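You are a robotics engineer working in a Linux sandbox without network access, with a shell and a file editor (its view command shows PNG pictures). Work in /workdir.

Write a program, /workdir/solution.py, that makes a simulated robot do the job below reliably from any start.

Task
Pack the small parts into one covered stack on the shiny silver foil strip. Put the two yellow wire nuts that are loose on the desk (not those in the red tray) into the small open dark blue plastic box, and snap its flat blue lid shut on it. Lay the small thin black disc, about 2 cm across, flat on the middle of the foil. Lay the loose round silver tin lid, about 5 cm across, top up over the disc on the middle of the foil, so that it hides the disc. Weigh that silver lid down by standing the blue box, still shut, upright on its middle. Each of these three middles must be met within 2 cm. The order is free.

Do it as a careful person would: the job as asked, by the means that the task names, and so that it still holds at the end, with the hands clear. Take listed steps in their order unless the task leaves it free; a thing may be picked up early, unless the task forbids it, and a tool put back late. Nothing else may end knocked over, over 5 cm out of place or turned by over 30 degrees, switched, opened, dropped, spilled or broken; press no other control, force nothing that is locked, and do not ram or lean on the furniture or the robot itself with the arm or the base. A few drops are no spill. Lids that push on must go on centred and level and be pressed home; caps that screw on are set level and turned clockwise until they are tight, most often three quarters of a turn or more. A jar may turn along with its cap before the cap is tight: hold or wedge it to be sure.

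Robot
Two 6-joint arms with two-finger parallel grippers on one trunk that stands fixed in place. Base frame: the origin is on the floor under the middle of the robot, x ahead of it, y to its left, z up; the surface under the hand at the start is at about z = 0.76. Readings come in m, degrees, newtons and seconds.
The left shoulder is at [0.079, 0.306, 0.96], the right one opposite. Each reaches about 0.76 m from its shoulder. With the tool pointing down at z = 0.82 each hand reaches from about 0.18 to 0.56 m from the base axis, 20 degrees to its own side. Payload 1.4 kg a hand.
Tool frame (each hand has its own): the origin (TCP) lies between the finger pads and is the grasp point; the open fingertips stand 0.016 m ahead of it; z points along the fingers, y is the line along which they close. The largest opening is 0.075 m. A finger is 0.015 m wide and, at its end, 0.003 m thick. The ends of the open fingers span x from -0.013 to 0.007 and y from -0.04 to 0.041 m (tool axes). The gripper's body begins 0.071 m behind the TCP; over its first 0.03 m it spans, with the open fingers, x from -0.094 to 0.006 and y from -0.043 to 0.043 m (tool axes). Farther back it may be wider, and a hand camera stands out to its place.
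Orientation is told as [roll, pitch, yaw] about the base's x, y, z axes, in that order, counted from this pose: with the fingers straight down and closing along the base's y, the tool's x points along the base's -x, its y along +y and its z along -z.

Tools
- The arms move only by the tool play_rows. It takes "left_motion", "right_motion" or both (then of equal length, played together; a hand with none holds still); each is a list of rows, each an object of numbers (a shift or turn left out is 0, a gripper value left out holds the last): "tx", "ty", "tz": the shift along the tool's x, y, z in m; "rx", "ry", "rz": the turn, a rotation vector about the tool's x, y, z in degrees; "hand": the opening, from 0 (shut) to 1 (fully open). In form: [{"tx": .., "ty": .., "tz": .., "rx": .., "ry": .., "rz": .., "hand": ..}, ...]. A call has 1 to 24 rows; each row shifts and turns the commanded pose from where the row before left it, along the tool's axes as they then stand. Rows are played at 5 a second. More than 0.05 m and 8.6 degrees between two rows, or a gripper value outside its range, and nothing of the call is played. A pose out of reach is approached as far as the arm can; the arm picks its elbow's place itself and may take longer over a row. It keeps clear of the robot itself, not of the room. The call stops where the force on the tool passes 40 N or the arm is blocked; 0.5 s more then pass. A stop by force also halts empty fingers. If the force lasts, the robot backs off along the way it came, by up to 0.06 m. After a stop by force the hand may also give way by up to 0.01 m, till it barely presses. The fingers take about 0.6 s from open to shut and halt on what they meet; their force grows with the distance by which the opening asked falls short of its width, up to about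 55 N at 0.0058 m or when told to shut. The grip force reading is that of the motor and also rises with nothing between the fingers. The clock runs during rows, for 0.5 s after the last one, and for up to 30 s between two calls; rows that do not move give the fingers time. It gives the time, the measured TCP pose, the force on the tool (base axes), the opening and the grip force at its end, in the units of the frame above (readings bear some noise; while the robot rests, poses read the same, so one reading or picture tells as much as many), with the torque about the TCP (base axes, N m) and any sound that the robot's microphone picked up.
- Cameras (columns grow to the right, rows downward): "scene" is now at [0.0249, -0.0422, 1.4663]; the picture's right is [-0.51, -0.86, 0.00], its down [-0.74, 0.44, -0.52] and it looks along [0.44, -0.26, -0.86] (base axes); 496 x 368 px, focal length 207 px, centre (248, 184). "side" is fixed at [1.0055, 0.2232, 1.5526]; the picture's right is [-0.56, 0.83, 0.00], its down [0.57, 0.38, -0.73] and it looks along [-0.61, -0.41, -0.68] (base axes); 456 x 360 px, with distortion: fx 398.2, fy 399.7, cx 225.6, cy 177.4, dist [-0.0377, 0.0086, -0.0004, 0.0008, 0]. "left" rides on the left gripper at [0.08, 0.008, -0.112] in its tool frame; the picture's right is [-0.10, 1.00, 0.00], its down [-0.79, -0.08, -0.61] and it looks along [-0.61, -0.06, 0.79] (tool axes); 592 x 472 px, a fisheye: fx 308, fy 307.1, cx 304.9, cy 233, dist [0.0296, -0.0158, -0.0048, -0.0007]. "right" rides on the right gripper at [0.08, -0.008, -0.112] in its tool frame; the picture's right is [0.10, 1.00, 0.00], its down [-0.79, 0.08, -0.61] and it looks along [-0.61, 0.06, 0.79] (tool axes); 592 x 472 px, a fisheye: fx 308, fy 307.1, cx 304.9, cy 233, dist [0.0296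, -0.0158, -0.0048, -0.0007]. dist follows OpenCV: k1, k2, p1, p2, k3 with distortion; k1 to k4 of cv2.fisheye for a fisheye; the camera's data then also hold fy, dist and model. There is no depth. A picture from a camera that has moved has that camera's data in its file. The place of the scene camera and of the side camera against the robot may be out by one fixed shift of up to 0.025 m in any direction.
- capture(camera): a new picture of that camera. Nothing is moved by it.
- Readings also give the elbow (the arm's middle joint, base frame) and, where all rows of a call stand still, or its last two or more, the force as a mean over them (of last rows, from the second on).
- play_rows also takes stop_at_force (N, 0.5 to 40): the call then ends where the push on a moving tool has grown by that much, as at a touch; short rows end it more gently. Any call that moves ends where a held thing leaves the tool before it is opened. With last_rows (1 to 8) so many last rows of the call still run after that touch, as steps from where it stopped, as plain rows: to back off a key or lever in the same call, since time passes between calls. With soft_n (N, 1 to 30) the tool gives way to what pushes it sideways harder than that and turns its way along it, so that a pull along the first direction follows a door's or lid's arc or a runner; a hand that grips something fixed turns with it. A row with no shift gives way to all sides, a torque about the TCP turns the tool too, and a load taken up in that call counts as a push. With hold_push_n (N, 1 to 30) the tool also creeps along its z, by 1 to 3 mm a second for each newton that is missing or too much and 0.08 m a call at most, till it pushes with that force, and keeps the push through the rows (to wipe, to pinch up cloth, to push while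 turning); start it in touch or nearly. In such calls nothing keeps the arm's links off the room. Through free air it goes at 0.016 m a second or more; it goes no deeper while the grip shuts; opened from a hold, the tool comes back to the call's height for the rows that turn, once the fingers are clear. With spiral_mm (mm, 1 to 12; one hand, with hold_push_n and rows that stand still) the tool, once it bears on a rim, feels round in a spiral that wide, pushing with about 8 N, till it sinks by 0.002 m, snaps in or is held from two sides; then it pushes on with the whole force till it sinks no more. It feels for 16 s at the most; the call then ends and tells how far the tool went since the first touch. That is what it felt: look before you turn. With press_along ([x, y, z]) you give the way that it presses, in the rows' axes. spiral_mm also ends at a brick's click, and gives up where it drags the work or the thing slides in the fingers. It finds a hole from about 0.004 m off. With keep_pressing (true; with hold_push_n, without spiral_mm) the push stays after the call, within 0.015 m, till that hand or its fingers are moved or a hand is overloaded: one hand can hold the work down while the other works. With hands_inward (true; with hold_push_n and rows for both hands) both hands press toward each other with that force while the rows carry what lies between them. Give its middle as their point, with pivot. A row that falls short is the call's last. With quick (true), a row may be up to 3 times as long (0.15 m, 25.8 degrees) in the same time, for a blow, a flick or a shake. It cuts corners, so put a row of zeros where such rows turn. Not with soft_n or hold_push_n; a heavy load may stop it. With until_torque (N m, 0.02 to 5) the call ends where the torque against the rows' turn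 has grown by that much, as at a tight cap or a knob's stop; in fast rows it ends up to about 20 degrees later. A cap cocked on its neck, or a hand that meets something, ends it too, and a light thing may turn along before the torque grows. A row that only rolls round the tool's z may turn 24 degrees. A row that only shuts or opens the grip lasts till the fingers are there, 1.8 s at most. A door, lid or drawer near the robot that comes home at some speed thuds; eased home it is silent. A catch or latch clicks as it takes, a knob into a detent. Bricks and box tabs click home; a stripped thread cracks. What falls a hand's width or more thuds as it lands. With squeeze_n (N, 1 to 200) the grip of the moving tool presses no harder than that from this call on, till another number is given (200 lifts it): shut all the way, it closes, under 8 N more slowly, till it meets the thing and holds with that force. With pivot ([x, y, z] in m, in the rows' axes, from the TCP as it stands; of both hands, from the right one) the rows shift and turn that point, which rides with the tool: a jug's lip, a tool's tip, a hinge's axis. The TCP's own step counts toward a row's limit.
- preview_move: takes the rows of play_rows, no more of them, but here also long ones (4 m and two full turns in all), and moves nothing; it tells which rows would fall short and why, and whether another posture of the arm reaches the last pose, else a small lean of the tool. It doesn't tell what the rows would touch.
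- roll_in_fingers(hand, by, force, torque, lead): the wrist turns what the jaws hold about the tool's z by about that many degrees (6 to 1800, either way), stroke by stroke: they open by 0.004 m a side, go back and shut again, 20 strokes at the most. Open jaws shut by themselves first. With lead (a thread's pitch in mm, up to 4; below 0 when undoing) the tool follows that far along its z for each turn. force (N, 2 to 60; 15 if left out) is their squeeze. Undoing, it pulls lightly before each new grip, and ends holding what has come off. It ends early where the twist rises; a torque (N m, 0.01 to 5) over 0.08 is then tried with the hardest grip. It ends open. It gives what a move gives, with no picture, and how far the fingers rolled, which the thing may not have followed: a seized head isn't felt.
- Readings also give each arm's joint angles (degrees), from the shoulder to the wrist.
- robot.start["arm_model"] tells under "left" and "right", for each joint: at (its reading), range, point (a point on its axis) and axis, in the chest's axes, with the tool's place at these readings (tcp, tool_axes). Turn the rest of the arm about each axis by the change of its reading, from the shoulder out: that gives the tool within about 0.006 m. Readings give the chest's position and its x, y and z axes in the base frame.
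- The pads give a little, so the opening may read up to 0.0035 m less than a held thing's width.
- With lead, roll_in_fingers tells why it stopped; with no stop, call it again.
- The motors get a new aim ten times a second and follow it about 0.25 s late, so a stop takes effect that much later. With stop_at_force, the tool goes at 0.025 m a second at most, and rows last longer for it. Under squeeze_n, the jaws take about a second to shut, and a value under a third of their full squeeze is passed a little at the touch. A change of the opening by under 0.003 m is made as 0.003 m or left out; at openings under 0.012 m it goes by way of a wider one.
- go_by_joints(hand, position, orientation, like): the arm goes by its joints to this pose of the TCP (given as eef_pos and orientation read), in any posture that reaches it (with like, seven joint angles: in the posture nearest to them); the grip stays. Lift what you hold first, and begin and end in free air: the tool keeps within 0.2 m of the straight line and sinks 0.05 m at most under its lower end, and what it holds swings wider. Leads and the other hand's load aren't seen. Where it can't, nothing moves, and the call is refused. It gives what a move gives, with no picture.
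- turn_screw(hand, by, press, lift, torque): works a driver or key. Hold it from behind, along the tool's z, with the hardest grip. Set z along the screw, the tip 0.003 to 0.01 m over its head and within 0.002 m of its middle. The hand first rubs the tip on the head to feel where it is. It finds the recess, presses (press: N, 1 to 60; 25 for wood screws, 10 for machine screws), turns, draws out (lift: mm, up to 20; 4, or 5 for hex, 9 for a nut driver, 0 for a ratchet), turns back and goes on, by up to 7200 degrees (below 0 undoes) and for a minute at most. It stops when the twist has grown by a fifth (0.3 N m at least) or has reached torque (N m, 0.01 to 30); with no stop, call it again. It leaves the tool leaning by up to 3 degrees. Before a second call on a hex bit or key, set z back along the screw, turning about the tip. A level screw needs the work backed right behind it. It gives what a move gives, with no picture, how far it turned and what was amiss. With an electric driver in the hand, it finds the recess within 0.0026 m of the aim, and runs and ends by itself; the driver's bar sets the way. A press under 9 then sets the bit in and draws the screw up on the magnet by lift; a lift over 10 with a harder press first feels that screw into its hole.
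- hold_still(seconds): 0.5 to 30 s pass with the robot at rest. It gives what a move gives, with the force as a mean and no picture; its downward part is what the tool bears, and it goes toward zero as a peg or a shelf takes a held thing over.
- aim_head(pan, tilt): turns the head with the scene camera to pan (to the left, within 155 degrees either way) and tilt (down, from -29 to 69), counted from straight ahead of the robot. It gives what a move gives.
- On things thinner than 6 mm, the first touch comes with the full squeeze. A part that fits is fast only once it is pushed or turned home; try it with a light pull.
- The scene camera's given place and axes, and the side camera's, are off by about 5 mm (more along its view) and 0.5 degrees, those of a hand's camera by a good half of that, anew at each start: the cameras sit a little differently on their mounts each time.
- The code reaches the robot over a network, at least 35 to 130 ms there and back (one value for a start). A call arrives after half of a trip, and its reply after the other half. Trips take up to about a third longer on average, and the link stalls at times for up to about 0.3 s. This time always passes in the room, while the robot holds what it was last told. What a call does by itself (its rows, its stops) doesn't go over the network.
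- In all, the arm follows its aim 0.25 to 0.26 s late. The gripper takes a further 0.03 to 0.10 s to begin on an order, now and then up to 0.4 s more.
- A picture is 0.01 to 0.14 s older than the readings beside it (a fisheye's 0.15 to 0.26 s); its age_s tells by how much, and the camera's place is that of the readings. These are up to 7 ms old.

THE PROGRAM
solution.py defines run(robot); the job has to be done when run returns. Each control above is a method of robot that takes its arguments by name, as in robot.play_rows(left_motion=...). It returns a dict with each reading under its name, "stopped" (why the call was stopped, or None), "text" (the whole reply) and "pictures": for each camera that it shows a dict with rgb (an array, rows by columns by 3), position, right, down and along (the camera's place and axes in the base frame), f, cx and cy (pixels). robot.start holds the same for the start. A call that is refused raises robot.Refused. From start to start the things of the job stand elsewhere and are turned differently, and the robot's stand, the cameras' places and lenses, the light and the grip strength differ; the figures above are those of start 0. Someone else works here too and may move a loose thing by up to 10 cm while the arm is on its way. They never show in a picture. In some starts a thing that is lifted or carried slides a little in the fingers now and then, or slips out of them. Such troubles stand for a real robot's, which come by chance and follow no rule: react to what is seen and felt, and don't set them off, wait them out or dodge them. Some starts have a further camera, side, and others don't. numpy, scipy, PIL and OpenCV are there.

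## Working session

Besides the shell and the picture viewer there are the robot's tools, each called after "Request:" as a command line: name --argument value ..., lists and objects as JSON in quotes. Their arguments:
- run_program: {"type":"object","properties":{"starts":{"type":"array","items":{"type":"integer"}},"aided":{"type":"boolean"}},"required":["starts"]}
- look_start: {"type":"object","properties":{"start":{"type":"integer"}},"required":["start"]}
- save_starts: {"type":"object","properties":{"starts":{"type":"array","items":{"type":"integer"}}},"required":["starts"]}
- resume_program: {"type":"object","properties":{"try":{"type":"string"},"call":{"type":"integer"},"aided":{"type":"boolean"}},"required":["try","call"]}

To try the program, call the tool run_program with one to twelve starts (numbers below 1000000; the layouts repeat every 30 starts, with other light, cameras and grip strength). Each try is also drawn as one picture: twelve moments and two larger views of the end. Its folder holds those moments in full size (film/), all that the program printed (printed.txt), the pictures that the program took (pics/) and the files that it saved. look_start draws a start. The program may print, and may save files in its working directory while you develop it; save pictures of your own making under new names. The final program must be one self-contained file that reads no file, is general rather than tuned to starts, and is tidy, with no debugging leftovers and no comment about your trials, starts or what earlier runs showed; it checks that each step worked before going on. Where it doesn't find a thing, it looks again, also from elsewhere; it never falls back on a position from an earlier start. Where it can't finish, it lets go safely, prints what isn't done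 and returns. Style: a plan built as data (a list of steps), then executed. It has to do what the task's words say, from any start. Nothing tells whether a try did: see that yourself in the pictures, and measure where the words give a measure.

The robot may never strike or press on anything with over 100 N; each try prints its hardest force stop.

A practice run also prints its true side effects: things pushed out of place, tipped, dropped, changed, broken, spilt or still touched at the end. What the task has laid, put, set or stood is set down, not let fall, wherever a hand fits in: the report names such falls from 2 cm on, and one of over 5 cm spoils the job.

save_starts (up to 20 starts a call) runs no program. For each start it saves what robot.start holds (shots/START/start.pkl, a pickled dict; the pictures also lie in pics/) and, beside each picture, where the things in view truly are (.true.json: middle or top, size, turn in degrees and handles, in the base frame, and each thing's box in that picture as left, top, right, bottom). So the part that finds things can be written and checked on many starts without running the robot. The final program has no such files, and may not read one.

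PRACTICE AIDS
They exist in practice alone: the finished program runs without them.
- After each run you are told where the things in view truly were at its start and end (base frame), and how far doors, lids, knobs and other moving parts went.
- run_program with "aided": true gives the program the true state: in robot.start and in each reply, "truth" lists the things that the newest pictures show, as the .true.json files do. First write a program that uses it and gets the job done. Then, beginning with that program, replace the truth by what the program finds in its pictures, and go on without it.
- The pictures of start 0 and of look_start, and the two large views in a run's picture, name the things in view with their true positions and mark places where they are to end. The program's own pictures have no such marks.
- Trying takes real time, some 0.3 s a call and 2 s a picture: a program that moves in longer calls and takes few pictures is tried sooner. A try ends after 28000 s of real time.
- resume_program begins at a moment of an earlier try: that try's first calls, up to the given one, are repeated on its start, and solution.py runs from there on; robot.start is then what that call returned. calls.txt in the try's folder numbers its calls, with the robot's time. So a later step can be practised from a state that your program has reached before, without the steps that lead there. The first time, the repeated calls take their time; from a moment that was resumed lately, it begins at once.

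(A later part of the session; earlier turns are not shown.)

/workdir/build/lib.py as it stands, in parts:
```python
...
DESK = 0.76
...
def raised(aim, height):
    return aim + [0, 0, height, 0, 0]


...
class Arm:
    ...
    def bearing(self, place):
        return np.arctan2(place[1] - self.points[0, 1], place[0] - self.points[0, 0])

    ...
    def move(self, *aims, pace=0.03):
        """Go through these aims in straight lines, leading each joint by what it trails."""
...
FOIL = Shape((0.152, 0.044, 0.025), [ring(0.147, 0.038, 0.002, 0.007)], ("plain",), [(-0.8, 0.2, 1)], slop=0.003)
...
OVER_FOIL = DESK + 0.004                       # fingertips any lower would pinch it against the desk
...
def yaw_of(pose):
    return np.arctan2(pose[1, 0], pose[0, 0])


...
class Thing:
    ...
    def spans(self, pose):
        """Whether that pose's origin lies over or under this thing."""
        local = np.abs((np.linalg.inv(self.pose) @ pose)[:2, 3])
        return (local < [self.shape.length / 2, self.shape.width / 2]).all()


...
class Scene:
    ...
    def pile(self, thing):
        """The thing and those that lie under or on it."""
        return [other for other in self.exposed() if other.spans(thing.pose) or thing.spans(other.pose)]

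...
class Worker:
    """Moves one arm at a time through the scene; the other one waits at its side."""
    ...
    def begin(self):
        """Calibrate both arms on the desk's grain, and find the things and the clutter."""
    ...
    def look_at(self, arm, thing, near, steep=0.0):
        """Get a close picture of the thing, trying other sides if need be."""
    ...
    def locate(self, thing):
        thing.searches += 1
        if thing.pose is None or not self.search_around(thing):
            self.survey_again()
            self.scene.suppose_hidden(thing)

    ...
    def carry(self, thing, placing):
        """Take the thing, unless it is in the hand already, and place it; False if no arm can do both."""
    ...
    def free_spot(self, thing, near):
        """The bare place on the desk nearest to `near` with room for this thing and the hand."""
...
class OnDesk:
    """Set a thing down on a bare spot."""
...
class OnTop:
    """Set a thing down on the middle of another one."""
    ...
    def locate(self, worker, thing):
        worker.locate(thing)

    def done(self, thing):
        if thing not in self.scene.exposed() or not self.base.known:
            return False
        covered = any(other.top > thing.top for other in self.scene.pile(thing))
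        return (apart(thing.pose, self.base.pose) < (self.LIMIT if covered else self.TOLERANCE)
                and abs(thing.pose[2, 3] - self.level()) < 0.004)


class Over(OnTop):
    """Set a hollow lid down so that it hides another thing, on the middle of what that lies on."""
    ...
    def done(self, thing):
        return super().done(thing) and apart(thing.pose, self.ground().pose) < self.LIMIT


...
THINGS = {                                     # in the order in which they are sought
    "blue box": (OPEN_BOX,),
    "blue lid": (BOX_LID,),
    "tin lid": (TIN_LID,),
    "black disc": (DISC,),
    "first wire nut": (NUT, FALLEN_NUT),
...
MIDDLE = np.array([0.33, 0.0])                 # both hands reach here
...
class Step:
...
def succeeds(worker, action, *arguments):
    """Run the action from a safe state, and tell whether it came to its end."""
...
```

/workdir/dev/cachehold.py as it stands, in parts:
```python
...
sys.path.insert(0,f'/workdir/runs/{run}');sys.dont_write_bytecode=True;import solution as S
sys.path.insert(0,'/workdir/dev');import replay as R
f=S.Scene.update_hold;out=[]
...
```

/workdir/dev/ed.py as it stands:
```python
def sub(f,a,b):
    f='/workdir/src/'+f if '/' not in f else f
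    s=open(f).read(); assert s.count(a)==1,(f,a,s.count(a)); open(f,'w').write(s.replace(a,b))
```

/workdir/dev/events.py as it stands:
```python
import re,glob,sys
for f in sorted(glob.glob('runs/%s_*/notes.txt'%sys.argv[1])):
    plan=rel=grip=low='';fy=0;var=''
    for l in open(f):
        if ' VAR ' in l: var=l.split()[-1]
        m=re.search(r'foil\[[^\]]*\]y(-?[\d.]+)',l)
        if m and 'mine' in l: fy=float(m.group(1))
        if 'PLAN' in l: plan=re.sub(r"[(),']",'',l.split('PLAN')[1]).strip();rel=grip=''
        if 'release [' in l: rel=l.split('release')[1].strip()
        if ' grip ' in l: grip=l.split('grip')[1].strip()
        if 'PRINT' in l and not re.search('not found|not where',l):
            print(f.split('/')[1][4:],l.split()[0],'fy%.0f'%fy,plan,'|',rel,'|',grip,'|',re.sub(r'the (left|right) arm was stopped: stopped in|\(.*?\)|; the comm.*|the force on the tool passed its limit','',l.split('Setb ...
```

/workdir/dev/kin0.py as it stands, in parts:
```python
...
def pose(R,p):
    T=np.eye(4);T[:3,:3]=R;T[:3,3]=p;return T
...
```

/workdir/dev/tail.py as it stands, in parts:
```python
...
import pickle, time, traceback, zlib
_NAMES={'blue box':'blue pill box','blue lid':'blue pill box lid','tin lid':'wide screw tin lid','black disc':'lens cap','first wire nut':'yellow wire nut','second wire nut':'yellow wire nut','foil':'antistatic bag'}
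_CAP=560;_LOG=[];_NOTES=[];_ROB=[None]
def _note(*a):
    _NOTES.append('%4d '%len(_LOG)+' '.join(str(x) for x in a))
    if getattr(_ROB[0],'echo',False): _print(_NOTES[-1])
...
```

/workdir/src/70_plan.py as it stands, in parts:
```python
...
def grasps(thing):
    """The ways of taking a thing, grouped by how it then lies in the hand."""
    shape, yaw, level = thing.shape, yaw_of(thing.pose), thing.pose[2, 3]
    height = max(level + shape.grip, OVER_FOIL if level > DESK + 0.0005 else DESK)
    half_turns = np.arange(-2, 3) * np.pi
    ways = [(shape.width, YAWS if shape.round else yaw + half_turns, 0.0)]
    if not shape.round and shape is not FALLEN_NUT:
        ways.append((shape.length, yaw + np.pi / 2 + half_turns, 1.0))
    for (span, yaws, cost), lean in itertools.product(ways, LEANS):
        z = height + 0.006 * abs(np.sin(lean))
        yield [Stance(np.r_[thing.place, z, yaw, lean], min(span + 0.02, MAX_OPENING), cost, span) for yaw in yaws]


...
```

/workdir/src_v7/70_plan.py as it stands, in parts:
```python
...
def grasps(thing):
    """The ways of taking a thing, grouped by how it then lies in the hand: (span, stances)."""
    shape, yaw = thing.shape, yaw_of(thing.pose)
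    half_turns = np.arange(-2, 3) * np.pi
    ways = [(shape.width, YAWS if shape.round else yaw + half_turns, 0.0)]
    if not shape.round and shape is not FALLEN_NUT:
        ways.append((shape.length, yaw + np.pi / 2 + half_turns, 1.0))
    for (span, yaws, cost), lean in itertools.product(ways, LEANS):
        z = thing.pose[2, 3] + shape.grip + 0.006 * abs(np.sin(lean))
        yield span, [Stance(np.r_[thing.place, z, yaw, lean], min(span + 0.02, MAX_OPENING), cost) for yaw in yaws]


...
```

```bash
cd /workdir; cat > /tmp/e.py <<'EOF'
import sys; sys.path.insert(0,'/workdir/dev')
from ed import sub
sub('70_plan.py','''    shape, yaw, level = thing.shape, yaw_of(thing.pose), thing.pose[2, 3]
    height = max(level + shape.grip, OVER_FOIL if level > DESK + 0.0005 else DESK)
''','''    shape, yaw = thing.shape, yaw_of(thing.pose)
''')
sub('70_plan.py','''        z = height + 0.006 * abs(np.sin(lean))''','''        z = thing.pose[2, 3] + shape.grip + 0.006 * abs(np.sin(lean))''')
EOF
python3 /tmp/e.py; cat > dev/cycle.py <<'EOF'

# ======== harness: repeated tin placings
_CAP=1000;_VAR=[0]
_print=lambda *a:None
_pick=Worker.pick
def _pk(w,hold,grasp):
    on=any(t.shape is FOIL for t in w.scene.pile(hold.thing))
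    _pick(w,hold,grasp)
    if on:
        _note('LIFT',_VAR[0],hold.thing.name)
        if _VAR[0]: hold.arm.move(raised(hold.arm.aim,0.022),pace=0.0012)
Worker.pick=_pk
_tg=OnTop.target
def _run(robot):
    things = {name: Thing(name, shapes) for name, shapes in THINGS.items()}
    worker = Worker(robot, list(things.values()));worker.begin()
    disc,tin,foil=things['black disc'],things['tin lid'],things['foil']
    a=Step(disc,OnTop(worker.scene,foil),[]);b=Step(tin,Over(worker.scene,disc),[a])
    def off(w):
        if not w.scene.hold and not tin.known: w.locate(tin)
        w.carry(tin,OnDesk(w.free_spot(tin,MIDDLE)));disc.known=True
        w.look_at(w.busy,disc,np.r_[disc.place,DESK,w.busy.bearing(disc.place)/2,0])
    for cycle in range(16):
        if len(_LOG)>850 or disc.searches>1 or foil.searches>1 or tin.searches>1: break
        _VAR[0]=1-cycle%2;_note('VAR',_VAR[0]*0.001)
        for arm in worker.arms: arm.shunned.clear()
        for _ in range(3):
            if not a.done(): succeeds(worker,attempt,a,[tin])
        succeeds(worker,attempt,b,[])
        for _ in range(3):
            if worker.scene.hold or tin.pose is None or foil.spans(tin.pose): succeeds(worker,off)
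    succeeds(worker,Worker.stand_down,Worker.put_away)
EOF
./mk.sh dev/tail.py dev/cycle.py; cd dev; python3 calls.py 034_start0 right 426 431;  python3 calls.py 034_start13 right 335 340; python3 calls.py 034_start29 right 353 361; cd ..; dev/n.sh 034_start13 327 345 a | cut -c1-220
```

```text
1921 solution.py
427 627.3 play [2] [0.2171, -0.1126, 0.8408] [0.8, 25.3, -41.0] [0.3, 0.1, -3.6] 0.0712 0.1   
428 629.4 play [7] [0.2021, -0.113, 0.7839] [0.3, 25.3, -41.1] [1.2, -0.4, 1.9] 0.0712 0.0   
429 631.9 play [1, 20] [0.2019, -0.113, 0.7823] [0.5, 25.3, -41.1] [-2.6, -0.8, 1.6] 0.0398 1.3   
430 633.1 play [1] [0.202, -0.1129, 0.7822] [0.5, 25.3, -41.1] [-0.3, -0.8, 0.9] 0.0715 0.0   
431 635.0 play [6] [0.217, -0.1134, 0.8402] [1.4, 25.1, -40.9] [-1.2, 0.2, -1.4] 0.0715 0.1   
335 479.5 play [7] [0.2147, -0.1304, 0.7815] [-4.6, 0.4, -30.7] [0.0, -2.2, 2.7] 0.0713 0.1   
336 480.5 play [2] [0.2143, -0.1306, 0.7782] [-4.6, 0.4, -30.7] [0.6, -1.8, 3.0] 0.0713 0.1   
337 481.6 play [2] [0.2124, -0.132, 0.7761] [-5.2, 0.6, -30.7] [0.9, -1.0, 1.3] 0.0713 0.0   
338 485.2 play [1, 20] [0.2122, -0.1331, 0.7746] [-5.4, 0.1, -31.2] [1.8, 0.4, 1.0] 0.0149 0.6   
339 486.4 play [1] [0.2117, -0.1331, 0.7747] [-5.4, 0.3, -31.1] [0.6, 1.2, 1.2] 0.0709 0.1   
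340 488.2 play [6] [0.2192, -0.1337, 0.8336] [-5.1, 0.4, -31.0] [-1.3, 0.3, -3.0] 0.0709 0.1   
353 491.5 play [1, 20] [0.2021, -0.121, 0.7785] [-2.2, 23.4, -46.8] [1.1, 0.4, 0.2] 0.0491 16.2   
357 492.8 play [4] [0.2002, -0.1212, 0.7814] [-2.6, 24.2, -46.9] [-0.3, 0.9, 0.0] 0.0488 17.7  stopped in row 3 (ri 
358 495.6 play [3] [0.2135, -0.1211, 0.8202] [-2.0, 23.6, -46.5] [-0.8, 1.0, -0.2] 0.0187 0.1  stopped in row 3 (ri 
359 496.4 go_b ['right', 3, 3, 7] [0.2135, -0.121, 0.8203] [-1.9, 23.6, -46.5] [2.5, 1.1, 0.2] 0.0055 0.1   
360 497.7 play [1] [0.2133, -0.1209, 0.8203] [-2.0, 23.6, -46.5] [0.0, 0.5, 0.4] 0.0749 0.0   
361 498.9 play [3] [0.2184, -0.1216, 0.8368] [-1.6, 23.6, -46.4] [0.7, 1.1, -3.4] 0.0749 0.1   
 327 look right [215 -117 821][-40 -12] box:0.94 lid:0.73 second:0.99 foil:0.9
 327      truth nut[421 110 769]y53t0 box[317 -71 781]y-135t0 nut[334 4 769]y61t0 cap[209 -123 764]y137t1 bag[210 -125 762]  tin lid[210 -123 765]y58t0  box lid[240 -212 763]y-135t0
 327      mine  box[319.2 -61.2 760.0]y46.7 lid[214.2 -116.6 761.0]y-129.8 nut[335.1 13.4 760.0]y0.0 foil[212.7 -116.6 760.0]y50.8 
 328 grip 0.071 -> 0.0713
 330 PLAN tin lid OnDesk ('right', '[214 -117 764][-30 0]', 0.051, 1.5)
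 333 look right [222 -117 820][-30 0] lid:0.88 lid:0.76 second:0.98
 333      truth nut[421 110 769]y53t0 box[317 -71 781]y-135t0 nut[334 4 769]y61t0 cap[209 -123 764]y137t1 bag[210 -125 762]  tin lid[210 -123 765]y58t0  box lid[240 -212 763]y-135t0
 333      mine  lid[246.9 -204.4 760.0]y46.6 lid[214.3 -116.1 761.0]y-129.8 nut[335.2 13.5 760.0]y0.0 
 337 lowered err [0.1 0.3 -1.0] [0.06 -0.21] F [0.9, -1.0, 1.3]
 338 grip 0 -> 0.0149
 339 grip 0.071 -> 0.0709
 339 PRINT Setback: the fingers missed the tin lid
 341 grip 0.075 -> 0.0749
 344 look right [247 -104 870][24 0] box:0.94 lid:0.88 disc:0.04? second:0.96 foil:0.64
 344      truth nut[421 110 769]y53t0 box[317 -71 781]y-135t0 nut[334 4 769]y61t0 cap[192 -91 763]y54t0 bag[213 -115 765]  tin lid[185 -86 765]y57t1  box lid[240 -212 763]y-135t0
 344      mine  box[319.2 -61.5 760.0]y46.4 lid[247.3 -204.7 760.0]y46.9 nut[335.3 13.7 760.0]y0.0 foil[213.2 -117.2 760.0]y51.6 
```

Request:
run_program --starts '[0,29,25,19,24,18]' --aided true

```text
start 0: the program ran to its end; ended at 1284 s after 852 calls; force stops 1, the hardest at 40 N; side effects: none; picture: runs/035_start0/film.png
truly, at the start (base frame, m): yellow wire nut middle [0.392, 0.072, 0.769], turned -41.0 degrees; blue pill box middle [0.376, -0.158, 0.781], turned -135.0 degrees; yellow wire nut middle [0.291, -0.127, 0.769], turned -74.0 degrees; lens cap middle [0.326, -0.078, 0.763], turned -115.0 degrees; antistatic bag middle [0.208, -0.123, 0.767], its own corners [[0.245, -0.056, 0.761], [0.144, -0.163, 0.76], [0.171, -0.188, 0.771], [0.271, -0.083, 0.774]], 100% lying open; wide screw tin lid middle [0.29, -0.021, 0.765], turned -135.0 degrees; blue pill box lid middle [0.24, -0.212, 0.763], turned -135.0 degrees;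 extension cord middle [0.314, -0.408, 0.766]; screw bag middle [0.413, -0.287, 0.765], its own corners [[0.37, -0.264, 0.765], [0.389, -0.33, 0.764], [0.453, -0.31, 0.765], [0.434, -0.246, 0.766]], 100% lying open; mounting screw middle [0.41, -0.3, 0.762], turned -27.0 degrees; mounting screw middle [0.413, -0.29, 0.763], turned -32.0 degrees; mounting screw middle [0.417, -0.28, 0.763], turned -39.0 degrees; long screwdriver middle [0.427, -0.385, 0.771], turned 22.0 degrees; clamp strap middle [0.467, -0.313, 0.785], slid to 0.0001 (shut 0.002, open 0.0); white dimmer knob middle [0.508, -0.259, 0.814], turned to -0.0 degrees (shut 0.0, open 300.0); wire stripper middle [0.421, -0.422, 0.765], turned 23.0 degrees
truly, at the end (base frame, m): yellow wire nut middle [0.392, 0.072, 0.769], turned -41.0 degrees; blue pill box middle [0.376, -0.158, 0.781], turned -135.0 degrees; yellow wire nut middle [0.291, -0.127, 0.769], turned -74.0 degrees; lens cap middle [0.198, -0.122, 0.765], turned 21.0 degrees; antistatic bag middle [0.2, -0.13, 0.764], its own corners [[0.235, -0.062, 0.766], [0.134, -0.169, 0.762], [0.163, -0.195, 0.767], [0.263, -0.089, 0.767]], 100% lying open; wide screw tin lid middle [0.318, -0.022, 0.765], turned 152.0 degrees; extension cord middle [0.314, -0.408, 0.766]; long screwdriver middle [0.427, -0.385, 0.771], turned 22.0 degrees; extension cord middle [0.189, -0.476, 0.764]; wire stripper middle [0.421, -0.422, 0.765], turned 23.0 degrees; wire stripper handle middle [0.408, -0.449, 0.765], turned to 0.0 degrees (shut 0.0, open 18.0); spinner wheel middle [0.408, -0.501, 0.767], turned to -0.0 degrees (shut 0.0, open 360.0); fidget spinner middle [0.408, -0.501, 0.767], turned -31.0 degrees; screw bag middle [0.413, -0.287, 0.765], its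 own corners [[0.37, -0.264, 0.765], [0.389, -0.33, 0.764], [0.453, -0.31, 0.765], [0.434, -0.246, 0.766]], 100% lying open; blue wire spool middle [0.407, -0.551, 0.78], turned -135.0 degrees; cord label card middle [0.361, -0.564, 0.76], its own corners [[0.361, -0.515, 0.76], [0.311, -0.558, 0.76], [0.36, -0.614, 0.76], [0.41, -0.57, 0.76]], 100% lying open
truly, parts that move: clamp strap slides from 2 (shut) to 0 (open) mm: 0.1 at the start, 0.1 to 0.1 on the way, 0.1 at the end; white dimmer knob turns from 0 (shut) to 300 (open) degrees: -0 at the start, -0 to -0 on the way, -0 at the end; wire stripper handle turns from 0 (shut) to 18 (open) degrees: 0 at the start, 0 to 0 on the way, 0 at the end; spinner wheel turns from 0 (shut) to 360 (open) degrees: -0 at the start, -0 to -0 on the way, -0 at the end; second plate screw turns from 1080 (shut) to 0 (open) degrees: 1080 at the start, 1080 to 1080 on the way, 1080 at the end; first plate screw turns from 1080 (shut) to 0 (open) degrees: 1080 at the start, 1080 to 1080 on the way, 1080 at the end; near clamp screw turns from 720 (shut) to 0 (open) degrees: 0 at the start, 0 to 0 on the way, 0 at the end; far clamp screw turns from 720 (shut) to 0 (open) degrees: 0 at the start, 0 to 0 on the way, 0 at the end

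start 29: the program ran to its end; ended at 1189 s after 858 calls; force stops 1, the hardest at 40 N; side effects: none; picture: runs/035_start29/film.png
truly, at the start (base frame, m): yellow wire nut middle [0.571, 0.047, 0.769], turned -92.0 degrees; blue pill box middle [0.31, -0.078, 0.781], turned -135.0 degrees; yellow wire nut middle [0.452, 0.011, 0.769], turned -127.0 degrees; lens cap middle [0.323, -0.158, 0.763], turned -40.0 degrees; antistatic bag middle [0.208, -0.123, 0.767], its own corners [[0.245, -0.056, 0.761], [0.144, -0.163, 0.76], [0.171, -0.188, 0.771], [0.271, -0.083, 0.774]], 100% lying open; wide screw tin lid middle [0.29, -0.021, 0.765], turned -135.0 degrees; blue pill box lid middle [0.24, -0.212, 0.763], turned -135.0 degrees; screw bag middle [0.413, -0.287, 0.765], its own corners [[0.37, -0.264, 0.765], [0.389, -0.33, 0.764], [0.453, -0.31, 0.765], [0.434, -0.246, 0.766]], 100% lying open; extension cord middle [0.314, -0.408, 0.766]; long screwdriver middle [0.427, -0.385, 0.771], turned 22.0 degrees; clamp strap middle [0.467, -0.313, 0.785], slid to 0.0001 (shut 0.002, open 0.0); white dimmer knob middle [0.508, -0.259, 0.814], turned to -0.0 degrees (shut 0.0, open 300.0); white dimmer middle [0.508, -0.259, 0.793], turned -127.0 degrees; wire stripper middle [0.421, -0.422, 0.765], turned 23.0 degrees; white metal box middle [0.503, -0.265, 0.78], turned -127.0 degrees; wire stripper handle middle [0.408, -0.449, 0.765], turned to 0.0 degrees (shut 0.0, open 18.0)
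truly, at the end (base frame, m): yellow wire nut middle [0.571, 0.047, 0.769], turned -92.0 degrees; blue pill box middle [0.31, -0.078, 0.781], turned -135.0 degrees; yellow wire nut middle [0.452, 0.011, 0.769], turned -127.0 degrees; lens cap middle [0.215, -0.116, 0.765], turned -69.0 degrees; antistatic bag middle [0.214, -0.124, 0.764], its own corners [[0.247, -0.055, 0.766], [0.149, -0.164, 0.766], [0.179, -0.19, 0.767], [0.276, -0.082, 0.766]], 100% lying open; wide screw tin lid middle [0.32, 0.022, 0.765], turned 77.0 degrees; extension cord middle [0.314, -0.408, 0.766]; long screwdriver middle [0.427, -0.385, 0.771], turned 22.0 degrees; extension cord middle [0.189, -0.476, 0.764]; wire stripper middle [0.421, -0.422, 0.765], turned 23.0 degrees; wire stripper handle middle [0.408, -0.449, 0.765], turned to 0.0 degrees (shut 0.0, open 18.0); spinner wheel middle [0.408, -0.501, 0.767], turned to -0.0 degrees (shut 0.0, open 360.0); fidget spinner middle [0.408, -0.501, 0.767], turned -31.0 degrees; screw bag middle [0.413, -0.287, 0.765], its own corners [[0.37, -0.264, 0.765], [0.389, -0.33, 0.764], [0.453, -0.31, 0.765], [0.434, -0.246, 0.766]], 100% lying open; blue wire spool middle [0.407, -0.551, 0.78], turned -135.0 degrees; cord label card middle [0.361, -0.564, 0.76], its own corners [[0.361, -0.515, 0.76], [0.311, -0.558, 0.76], [0.36, -0.614, 0.76], [0.41, -0.57, 0.76]], 100% lying open
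truly, parts that move: clamp strap slides from 2 (shut) to 0 (open) mm: 0.1 at the start, 0.1 to 0.1 on the way, 0.1 at the end; white dimmer knob turns from 0 (shut) to 300 (open) degrees: -0 at the start, -0 to -0 on the way, -0 at the end; wire stripper handle turns from 0 (shut) to 18 (open) degrees: 0 at the start, 0 to 0 on the way, 0 at the end; spinner wheel turns from 0 (shut) to 360 (open) degrees: -0 at the start, -0 to -0 on the way, -0 at the end; second plate screw turns from 1080 (shut) to 0 (open) degrees: 1080 at the start, 1080 to 1080 on the way, 1080 at the end; first plate screw turns from 1080 (shut) to 0 (open) degrees: 1080 at the start, 1080 to 1080 on the way, 1080 at the end; near clamp screw turns from 720 (shut) to 0 (open) degrees: 0 at the start, 0 to 0 on the way, 0 at the end; far clamp screw turns from 720 (shut) to 0 (open) degrees: 0 at the start, 0 to 0 on the way, 0 at the end

start 25: the program ran to its end; ended at 1273 s after 919 calls; force stops 1, the hardest at 40 N; side effects: none; picture: runs/035_start25/film.png
truly, at the start (base frame, m): yellow wire nut middle [0.326, 0.087, 0.769], turned -168.0 degrees; blue pill box middle [0.361, -0.063, 0.781], turned -90.0 degrees; yellow wire nut middle [0.297, 0.113, 0.769], turned -122.0 degrees; lens cap middle [0.251, 0.101, 0.763], turned 106.0 degrees; antistatic bag middle [0.234, -0.14, 0.767], its own corners [[0.213, -0.066, 0.761], [0.217, -0.214, 0.76], [0.254, -0.212, 0.771], [0.25, -0.067, 0.774]], 100% lying open; wide screw tin lid middle [0.22, -0.01, 0.765], turned -90.0 degrees; blue pill box lid middle [0.32, -0.18, 0.763], turned -90.0 degrees; loyalty card middle [0.474, 0.064, 0.76], turned -101.0 degrees; screw bag middle [0.495, -0.111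, 0.765], its own corners [[0.448, -0.125, 0.765], [0.509, -0.158, 0.764], [0.54, -0.099, 0.765], [0.481, -0.067, 0.766]], 100% lying open; mounting screw middle [0.497, -0.113, 0.763], turned 13.0 degrees; mounting screw middle [0.502, -0.122, 0.762], turned 18.0 degrees; wide screw tin middle [0.359, 0.323, 0.779], turned -178.0 degrees; plastic vial middle [0.513, 0.158, 0.764], turned -86.0 degrees; white dimmer knob middle [0.542, -0.024, 0.814], turned to -0.0 degrees (shut 0.0, open 300.0); black patch cable middle [0.433, 0.291, 0.763]; desk display middle [0.516, 0.245, 0.81], turned -34.0 degrees
truly, at the end (base frame, m): yellow wire nut middle [0.326, 0.087, 0.769], turned -168.0 degrees; blue pill box middle [0.361, -0.063, 0.781], turned -90.0 degrees; yellow wire nut middle [0.297, 0.113, 0.769], turned -122.0 degrees; lens cap middle [0.229, -0.139, 0.765], turned 86.0 degrees; antistatic bag middle [0.229, -0.149, 0.764], its own corners [[0.211, -0.078, 0.767], [0.214, -0.22, 0.769], [0.253, -0.216, 0.767], [0.25, -0.084, 0.765]], 100% lying open; wide screw tin lid middle [0.3, 0.017, 0.765], turned 17.0 degrees; narrow screw tin lid middle [0.25, 0.45, 0.793], turned -90.0 degrees; narrow screw tin middle [0.25, 0.45, 0.777], turned -90.0 degrees; wide screw tin middle [0.359, 0.323, 0.779], turned -178.0 degrees; black patch cable middle [0.433, 0.291, 0.763]; extension cord middle [0.47, -0.403, 0.764]; patch cable plug middle [0.441, 0.525, 0.763], turned 165.0 degrees; blue pill box lid middle [0.32, -0.18, 0.763], turned -90.0 degrees; desk display middle [0.516, 0.245, 0.81], turned -34.0 degrees; extension cord middle [0.51, -0.266, 0.766]; extension cord socket middle [0.542, -0.494, 0.772], turned 20.0 degrees
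truly, parts that move: white dimmer knob turns from 0 (shut) to 300 (open) degrees: -0 at the start, -0 to -0 on the way, -0 at the end; clamp strap slides from 2 (shut) to 0 (open) mm: 0.1 at the start, 0.1 to 0.1 on the way, 0.1 at the end; second plate screw turns from 1080 (shut) to 0 (open) degrees: 1080 at the start, 1080 to 1080 on the way, 1080 at the end; near clamp screw turns from 720 (shut) to 0 (open) degrees: 0 at the start, 0 to 0 on the way, 0 at the end; first plate screw turns from 1080 (shut) to 0 (open) degrees: 1080 at the start, 1080 to 1080 on the way, 1080 at the end

start 19: the program ran to its end; ended at 791 s after 497 calls; force stops 0; side effects: none; picture: runs/035_start19/film.png
truly, at the start (base frame, m): yellow wire nut middle [0.375, 0.302, 0.769], turned -41.0 degrees; blue pill box middle [0.334, -0.023, 0.781], turned -90.0 degrees; yellow wire nut middle [0.297, 0.032, 0.769], turned -160.0 degrees; lens cap middle [0.276, 0.183, 0.763], turned -13.0 degrees; antistatic bag middle [0.234, -0.09, 0.767], its own corners [[0.213, -0.016, 0.761], [0.217, -0.164, 0.76], [0.254, -0.162, 0.771], [0.25, -0.017, 0.774]], 100% lying open; wide screw tin lid middle [0.22, 0.04, 0.765], turned -90.0 degrees; blue pill box lid middle [0.32, -0.13, 0.763], turned -90.0 degrees; wide screw tin middle [0.249, 0.352, 0.779], turned 121.0 degrees; black patch cable middle [0.433, 0.341, 0.763]; desk display middle [0.516, 0.295, 0.81], turned -34.0 degrees; screw bag middle [0.495, -0.061, 0.765], its own corners [[0.448, -0.075, 0.765], [0.509, -0.108, 0.764], [0.54, -0.049, 0.765], [0.481, -0.017, 0.766]], 100% lying open; plastic vial middle [0.513, 0.208, 0.764], turned -86.0 degrees; loyalty card middle [0.474, 0.114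, 0.76], turned -101.0 degrees; white dimmer knob middle [0.542, 0.026, 0.814], turned to -0.0 degrees (shut 0.0, open 300.0); white dimmer middle [0.542, 0.026, 0.793], turned -82.0 degrees; narrow screw tin lid middle [0.25, 0.5, 0.793], turned -90.0 degrees
truly, at the end (base frame, m): yellow wire nut middle [0.375, 0.302, 0.769], turned -41.0 degrees; blue pill box middle [0.334, -0.023, 0.781], turned -90.0 degrees; yellow wire nut middle [0.297, 0.032, 0.769], turned -160.0 degrees; lens cap middle [0.258, -0.082, 0.764], turned -172.0 degrees; antistatic bag middle [0.236, -0.083, 0.765], its own corners [[0.217, -0.009, 0.766], [0.213, -0.156, 0.771], [0.251, -0.157, 0.765], [0.256, -0.011, 0.763]], 100% lying open; wide screw tin lid middle [0.338, 0.083, 0.765], turned 84.0 degrees; narrow screw tin lid middle [0.25, 0.5, 0.793], turned -90.0 degrees; wide screw tin middle [0.249, 0.352, 0.779], turned 121.0 degrees; narrow screw tin middle [0.25, 0.5, 0.777], turned -90.0 degrees; black patch cable middle [0.433, 0.341, 0.763]; extension cord middle [0.47, -0.353, 0.764]; patch cable plug middle [0.441, 0.575, 0.763], turned 165.0 degrees; desk display middle [0.516, 0.295, 0.81], turned -34.0 degrees; extension cord socket middle [0.542, -0.444, 0.772], turned 20.0 degrees; blue pill box lid middle [0.32, -0.13, 0.763], turned -90.0 degrees; string light bundle middle [0.496, -0.612, 0.782], turned -78.0 degrees
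truly, parts that move: white dimmer knob turns from 0 (shut) to 300 (open) degrees: -0 at the start, -0 to -0 on the way, -0 at the end; clamp strap slides from 2 (shut) to 0 (open) mm: 0.1 at the start, 0.1 to 0.1 on the way, 0.1 at the end; first plate screw turns from 1080 (shut) to 0 (open) degrees: 1080 at the start, 1080 to 1080 on the way, 1080 at the end; near clamp screw turns from 720 (shut) to 0 (open) degrees: 0 at the start, 0 to 0 on the way, 0 at the end; second plate screw turns from 1080 (shut) to 0 (open) degrees: 1080 at the start, 1080 to 1080 on the way, 1080 at the end

start 24: the program ran to its end; ended at 1190 s after 861 calls; force stops 0; side effects: none; picture: runs/035_start24/film.png
truly, at the start (base frame, m): yellow wire nut middle [0.239, 0.171, 0.769], turned -32.0 degrees; blue pill box middle [0.318, -0.041, 0.781], turned -90.0 degrees; yellow wire nut middle [0.362, 0.017, 0.769], turned 45.0 degrees; lens cap middle [0.285, 0.116, 0.763], turned -78.0 degrees; antistatic bag middle [0.234, -0.14, 0.767], its own corners [[0.213, -0.066, 0.761], [0.217, -0.214, 0.76], [0.254, -0.212, 0.771], [0.25, -0.067, 0.774]], 100% lying open; wide screw tin lid middle [0.22, -0.01, 0.765], turned -90.0 degrees; blue pill box lid middle [0.32, -0.18, 0.763], turned -90.0 degrees; screw bag middle [0.495, -0.111, 0.765], its own corners [[0.448, -0.125, 0.765], [0.509, -0.158, 0.764], [0.54, -0.099, 0.765], [0.481, -0.067, 0.766]], 100% lying open; mounting screw middle [0.502, -0.122, 0.762], turned 18.0 degrees; black patch cable middle [0.433, 0.291, 0.763]; wide screw tin middle [0.311, 0.372, 0.779], turned -109.0 degrees; white dimmer knob middle [0.542, -0.024, 0.814], turned to -0.0 degrees (shut 0.0, open 300.0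); white dimmer middle [0.542, -0.024, 0.793], turned -82.0 degrees; loyalty card middle [0.474, 0.064, 0.76], turned -101.0 degrees; desk display middle [0.516, 0.245, 0.81], turned -34.0 degrees; clamp strap middle [0.552, -0.091, 0.785], slid to 0.0001 (shut 0.002, open 0.0)
truly, at the end (base frame, m): yellow wire nut middle [0.239, 0.171, 0.769], turned -32.0 degrees; blue pill box middle [0.318, -0.041, 0.781], turned -90.0 degrees; yellow wire nut middle [0.362, 0.017, 0.769], turned 45.0 degrees; lens cap middle [0.215, -0.132, 0.765], turned -18.0 degrees; antistatic bag middle [0.221, -0.146, 0.764], its own corners [[0.196, -0.074, 0.766], [0.204, -0.22, 0.765], [0.243, -0.218, 0.768], [0.235, -0.072, 0.766]], 100% lying open; wide screw tin lid middle [0.301, 0.05, 0.765], turned 45.0 degrees; narrow screw tin lid middle [0.25, 0.45, 0.793], turned -90.0 degrees; narrow screw tin middle [0.25, 0.45, 0.777], turned -90.0 degrees; wide screw tin middle [0.311, 0.372, 0.779], turned -109.0 degrees; extension cord middle [0.47, -0.403, 0.764]; black patch cable middle [0.433, 0.291, 0.763]; patch cable plug middle [0.441, 0.525, 0.763], turned 165.0 degrees; blue pill box lid middle [0.32, -0.18, 0.763], turned -90.0 degrees; extension cord middle [0.51, -0.266, 0.766]; extension cord socket middle [0.542, -0.493, 0.772], turned 20.0 degrees; desk display middle [0.516, 0.245, 0.81], turned -34.0 degrees
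truly, parts that move: white dimmer knob turns from 0 (shut) to 300 (open) degrees: -0 at the start, -0 to -0 on the way, -0 at the end; clamp strap slides from 2 (shut) to 0 (open) mm: 0.1 at the start, 0.1 to 0.1 on the way, 0.1 at the end; second plate screw turns from 1080 (shut) to 0 (open) degrees: 1080 at the start, 1080 to 1080 on the way, 1080 at the end; near clamp screw turns from 720 (shut) to 0 (open) degrees: 0 at the start, 0 to 0 on the way, 0 at the end; first plate screw turns from 1080 (shut) to 0 (open) degrees: 1080 at the start, 1080 to 1080 on the way, 1080 at the end

start 18: the program ran to its end; ended at 1137 s after 707 calls; force stops 2, the hardest at 40 N; side effects: none; picture: runs/035_start18/film.png
truly, at the start (base frame, m): yellow wire nut middle [0.299, 0.12, 0.769], turned -27.0 degrees; blue pill box middle [0.335, -0.021, 0.781], turned -90.0 degrees; yellow wire nut middle [0.314, 0.055, 0.769], turned -18.0 degrees; lens cap middle [0.301, 0.182, 0.763], turned 76.0 degrees; antistatic bag middle [0.234, -0.09, 0.767], its own corners [[0.213, -0.016, 0.761], [0.217, -0.164, 0.76], [0.254, -0.162, 0.771], [0.25, -0.017, 0.774]], 100% lying open; wide screw tin lid middle [0.22, 0.04, 0.765], turned -90.0 degrees; wide screw tin middle [0.277, 0.286, 0.779], turned -151.0 degrees; blue pill box lid middle [0.32, -0.13, 0.763], turned -90.0 degrees; black patch cable middle [0.433, 0.341, 0.763]; desk display middle [0.516, 0.295, 0.81], turned -34.0 degrees; plastic vial middle [0.513, 0.209, 0.764], turned -86.0 degrees; loyalty card middle [0.474, 0.114, 0.76], turned -101.0 degrees; screw bag middle [0.495, -0.061, 0.765], its own corners [[0.448, -0.075, 0.765], [0.509, -0.108, 0.764], [0.54, -0.049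, 0.765], [0.481, -0.017, 0.766]], 100% lying open; patch cable plug middle [0.561, 0.221, 0.763], turned 86.0 degrees; narrow screw tin lid middle [0.25, 0.5, 0.793], turned -90.0 degrees; white dimmer knob middle [0.542, 0.026, 0.814], turned to -0.0 degrees (shut 0.0, open 300.0)
truly, at the end (base frame, m): yellow wire nut middle [0.299, 0.12, 0.769], turned -27.0 degrees; blue pill box middle [0.335, -0.021, 0.781], turned -90.0 degrees; yellow wire nut middle [0.314, 0.055, 0.769], turned -18.0 degrees; lens cap middle [0.245, -0.077, 0.763], turned -158.0 degrees; antistatic bag middle [0.217, -0.074, 0.765], its own corners [[0.184, -0.009, 0.765], [0.206, -0.145, 0.772], [0.245, -0.14, 0.765], [0.223, -0.003, 0.763]], 100% lying open; wide screw tin lid middle [0.401, 0.037, 0.765], turned 66.0 degrees; narrow screw tin lid middle [0.25, 0.5, 0.793], turned -90.0 degrees; narrow screw tin middle [0.25, 0.5, 0.777], turned -90.0 degrees; wide screw tin middle [0.277, 0.286, 0.779], turned -151.0 degrees; black patch cable middle [0.433, 0.341, 0.763]; extension cord middle [0.47, -0.353, 0.764]; patch cable plug middle [0.441, 0.575, 0.763], turned 165.0 degrees; desk display middle [0.516, 0.295, 0.81], turned -34.0 degrees; extension cord socket middle [0.542, -0.443, 0.772], turned 20.0 degrees; blue pill box lid middle [0.32, -0.13, 0.763], turned -90.0 degrees; string light bundle middle [0.496, -0.612, 0.782], turned -78.0 degrees
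truly, parts that move: white dimmer knob turns from 0 (shut) to 300 (open) degrees: -0 at the start, -0 to -0 on the way, -0 at the end; clamp strap slides from 2 (shut) to 0 (open) mm: 0.1 at the start, 0.1 to 0.1 on the way, 0.1 at the end; near clamp screw turns from 720 (shut) to 0 (open) degrees: 0 at the start, 0 to 0 on the way, 0 at the end; second plate screw turns from 1080 (shut) to 0 (open) degrees: 1080 at the start, 1080 to 1080 on the way, 1080 at the end; first plate screw turns from 1080 (shut) to 0 (open) degrees: 1080 at the start, 1080 to 1080 on the way, 1080 at the end
```

```bash
cd /workdir; ls; ls runs | tail -20; python3 dev/events.py 035; grep "LIFT\|!! play" runs/035_*/notes.txt | head -120
```

```text
__pycache__
build
dev
mk.sh
pics
runs
shots
solution.py
src
src_toppled
src_v4
src_v5
src_v6
src_v7
start0
view
032_start61
032_start62
033_start0
033_start13
033_start17
033_start24
033_start25
033_start29
034_start0
034_start13
034_start17
034_start18
034_start24
034_start29
035_start0
035_start18
035_start19
035_start24
035_start25
035_start29
start0 81 fy46 black disc OnTop left [326 -78 761][-90 0] 0.022 0.2 |  | 0.042 -> 0.0421 | the fingers missed the black disc
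start0 640 fy45 tin lid OnDesk right [203 -125 764][45 -24] 0.051 2.6 | [320 20 763][135 -24] 2.1 | 0 -> 0.0499 | row 16 : the held thing left the tool
start18 479 fy96 tin lid OnDesk right [220 -84 762][15 0] 0.051 0.2 | [400 41 762][-60 0] 1.7 | 0 -> 0.0502 | row 4 : the held thing left the tool
start18 507 fy103 tin lid OnDesk left [231 -78 762][-30 0] 0.051 3.2 | [401 38 761][-60 0] 0.1 | 0 -> 0.0494 | row 3 :  at 40 N
start19 178 fy91 tin lid OnDesk left [237 -90 762][0 0] 0.051 0.4 |  |  | the hand has met something on its way down
start19 254 fy92 tin lid OnDesk right [253 -80 762][45 0] 0.051 4.0 |  |  | the hand has met something on its way down
start24 435 fy94 tin lid Over right [301 41 761][60 0] 0.051 0.0 |  |  | the tin lid has moved
start24 774 fy89 tin lid OnDesk right [213 -152 762][0 0] 0.051 0.2 | [299 40 759][30 -0] 2.9 | 0 -> 0.0492 | row 4 : the held thing left the tool
start29 172 fy47 tin lid OnDesk right [211 -126 762][30 0] 0.051 5.1 | [320 20 761][45 -0] 0.0 | 0 -> 0.0499 | row 3 :  at 40 N
start29 310 fy48 tin lid OnDesk right [211 -122 762][-30 0] 0.051 4.3 | [320 20 761][45 0] 0.0 | 0 -> 0.0499 | row 4 : the held thing left the tool
runs/035_start0/notes.txt: 150 !! play_rows stopped in row 1 (right hand): the force on the tool passed its limit at 40 N (the readings are from after the stop); the commanded pose is now the measured one None
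runs/035_start0/notes.txt: 150 LIFT 1 tin lid
runs/035_start0/notes.txt: 195 LIFT 0 tin lid
runs/035_start0/notes.txt: 239 LIFT 1 tin lid
runs/035_start0/notes.txt: 285 LIFT 0 tin lid
runs/035_start0/notes.txt: 328 LIFT 1 tin lid
runs/035_start0/notes.txt: 373 LIFT 0 tin lid
runs/035_start0/notes.txt: 419 LIFT 1 tin lid
runs/035_start0/notes.txt: 478 LIFT 0 tin lid
runs/035_start0/notes.txt: 499 LIFT 1 black disc
runs/035_start0/notes.txt: 546 LIFT 1 tin lid
runs/035_start0/notes.txt: 592 LIFT 0 tin lid
runs/035_start0/notes.txt: 636 LIFT 1 tin lid
runs/035_start0/notes.txt: 640 !! play_rows stopped in row 16 (right hand): the held thing left the tool; the commanded pose is now the measured one None
runs/035_start0/notes.txt: 702 LIFT 0 tin lid
runs/035_start0/notes.txt: 759 LIFT 1 tin lid
runs/035_start0/notes.txt: 792 LIFT 0 black disc
runs/035_start0/notes.txt: 839 LIFT 0 tin lid
runs/035_start18/notes.txt: 133 LIFT 1 tin lid
runs/035_start18/notes.txt: 181 LIFT 0 tin lid
runs/035_start18/notes.txt: 214 LIFT 1 black disc
runs/035_start18/notes.txt: 268 LIFT 1 tin lid
runs/035_start18/notes.txt: 292 LIFT 0 black disc
runs/035_start18/notes.txt: 341 LIFT 0 tin lid
runs/035_start18/notes.txt: 400 LIFT 1 tin lid
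runs/035_start18/notes.txt: 423 LIFT 0 black disc
runs/035_start18/notes.txt: 477 LIFT 0 tin lid
runs/035_start18/notes.txt: 479 !! play_rows stopped in row 4 (right hand): the held thing left the tool; the commanded pose is now the measured one None
runs/035_start18/notes.txt: 505 LIFT 0 tin lid
runs/035_start18/notes.txt: 507 !! play_rows stopped in row 3 (left hand): the force on the tool passed its limit at 40 N (the readings are from after the stop); the commanded pose is now the measured one None
runs/035_start18/notes.txt: 508 !! play_rows stopped in row 3 (left hand): the force on the tool passed its limit at 40 N (the readings are from after the stop); the commanded pose is now the measured one None
runs/035_start19/notes.txt: 130 LIFT 1 tin lid
runs/035_start19/notes.txt: 191 LIFT 0 tin lid
runs/035_start19/notes.txt: 268 LIFT 1 tin lid
runs/035_start24/notes.txt: 127 LIFT 1 tin lid
runs/035_start24/notes.txt: 171 LIFT 0 tin lid
runs/035_start24/notes.txt: 214 LIFT 1 tin lid
runs/035_start24/notes.txt: 260 LIFT 0 tin lid
runs/035_start24/notes.txt: 304 LIFT 1 tin lid
runs/035_start24/notes.txt: 326 LIFT 0 black disc
runs/035_start24/notes.txt: 374 LIFT 0 tin lid
runs/035_start24/notes.txt: 419 LIFT 1 tin lid
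runs/035_start24/notes.txt: 468 LIFT 1 tin lid
runs/035_start24/notes.txt: 499 LIFT 0 black disc
runs/035_start24/notes.txt: 553 LIFT 0 tin lid
runs/035_start24/notes.txt: 601 LIFT 1 tin lid
runs/035_start24/notes.txt: 646 LIFT 0 tin lid
runs/035_start24/notes.txt: 678 LIFT 1 black disc
runs/035_start24/notes.txt: 727 LIFT 1 tin lid
runs/035_start24/notes.txt: 772 LIFT 0 tin lid
runs/035_start24/notes.txt: 774 !! play_rows stopped in row 4 (right hand): the held thing left the tool; the commanded pose is now the measured one None
runs/035_start24/notes.txt: 800 LIFT 0 tin lid
runs/035_start24/notes.txt: 847 LIFT 1 tin lid
runs/035_start25/notes.txt: 128 LIFT 1 tin lid
runs/035_start25/notes.txt: 170 LIFT 0 tin lid
runs/035_start25/notes.txt: 215 LIFT 1 tin lid
runs/035_start25/notes.txt: 259 LIFT 0 tin lid
runs/035_start25/notes.txt: 303 LIFT 1 tin lid
runs/035_start25/notes.txt: 348 LIFT 0 tin lid
runs/035_start25/notes.txt: 393 LIFT 1 tin lid
runs/035_start25/notes.txt: 437 LIFT 0 tin lid
runs/035_start25/notes.txt: 480 LIFT 1 tin lid
runs/035_start25/notes.txt: 528 LIFT 0 tin lid
runs/035_start25/notes.txt: 572 LIFT 1 tin lid
runs/035_start25/notes.txt: 615 LIFT 0 tin lid
runs/035_start25/notes.txt: 670 !! play_rows stopped in row 1 (right hand): the force on the tool passed its limit at 40 N (the readings are from after the stop); the commanded pose is now the measured one None
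runs/035_start25/notes.txt: 670 LIFT 1 tin lid
runs/035_start25/notes.txt: 692 LIFT 0 black disc
runs/035_start25/notes.txt: 754 LIFT 0 tin lid
runs/035_start25/notes.txt: 786 LIFT 1 black disc
runs/035_start25/notes.txt: 839 LIFT 1 tin lid
runs/035_start25/notes.txt: 861 LIFT 0 black disc
runs/035_start25/notes.txt: 906 LIFT 0 tin lid
runs/035_start29/notes.txt: 126 LIFT 1 tin lid
runs/035_start29/notes.txt: 170 LIFT 0 tin lid
runs/035_start29/notes.txt: 172 !! play_rows stopped in row 3 (right hand): the force on the tool passed its limit at 40 N (the readings are from after the stop); the commanded pose is now the measured one None
runs/035_start29/notes.txt: 210 LIFT 1 black disc
runs/035_start29/notes.txt: 260 LIFT 1 tin lid
runs/035_start29/notes.txt: 308 LIFT 0 tin lid
runs/035_start29/notes.txt: 310 !! play_rows stopped in row 4 (right hand): the held thing left the tool; the commanded pose is now the measured one None
runs/035_start29/notes.txt: 334 LIFT 0 tin lid
runs/035_start29/notes.txt: 366 LIFT 1 black disc
runs/035_start29/notes.txt: 415 LIFT 1 tin lid
runs/035_start29/notes.txt: 463 LIFT 0 tin lid
runs/035_start29/notes.txt: 509 LIFT 1 tin lid
runs/035_start29/notes.txt: 531 LIFT 0 black disc
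runs/035_start29/notes.txt: 578 LIFT 0 tin lid
runs/035_start29/notes.txt: 621 LIFT 1 tin lid
runs/035_start29/notes.txt: 667 LIFT 0 tin lid
runs/035_start29/notes.txt: 711 LIFT 1 tin lid
runs/035_start29/notes.txt: 753 LIFT 0 tin lid
runs/035_start29/notes.txt: 801 LIFT 1 tin lid
runs/035_start29/notes.txt: 847 LIFT 0 tin lid
```

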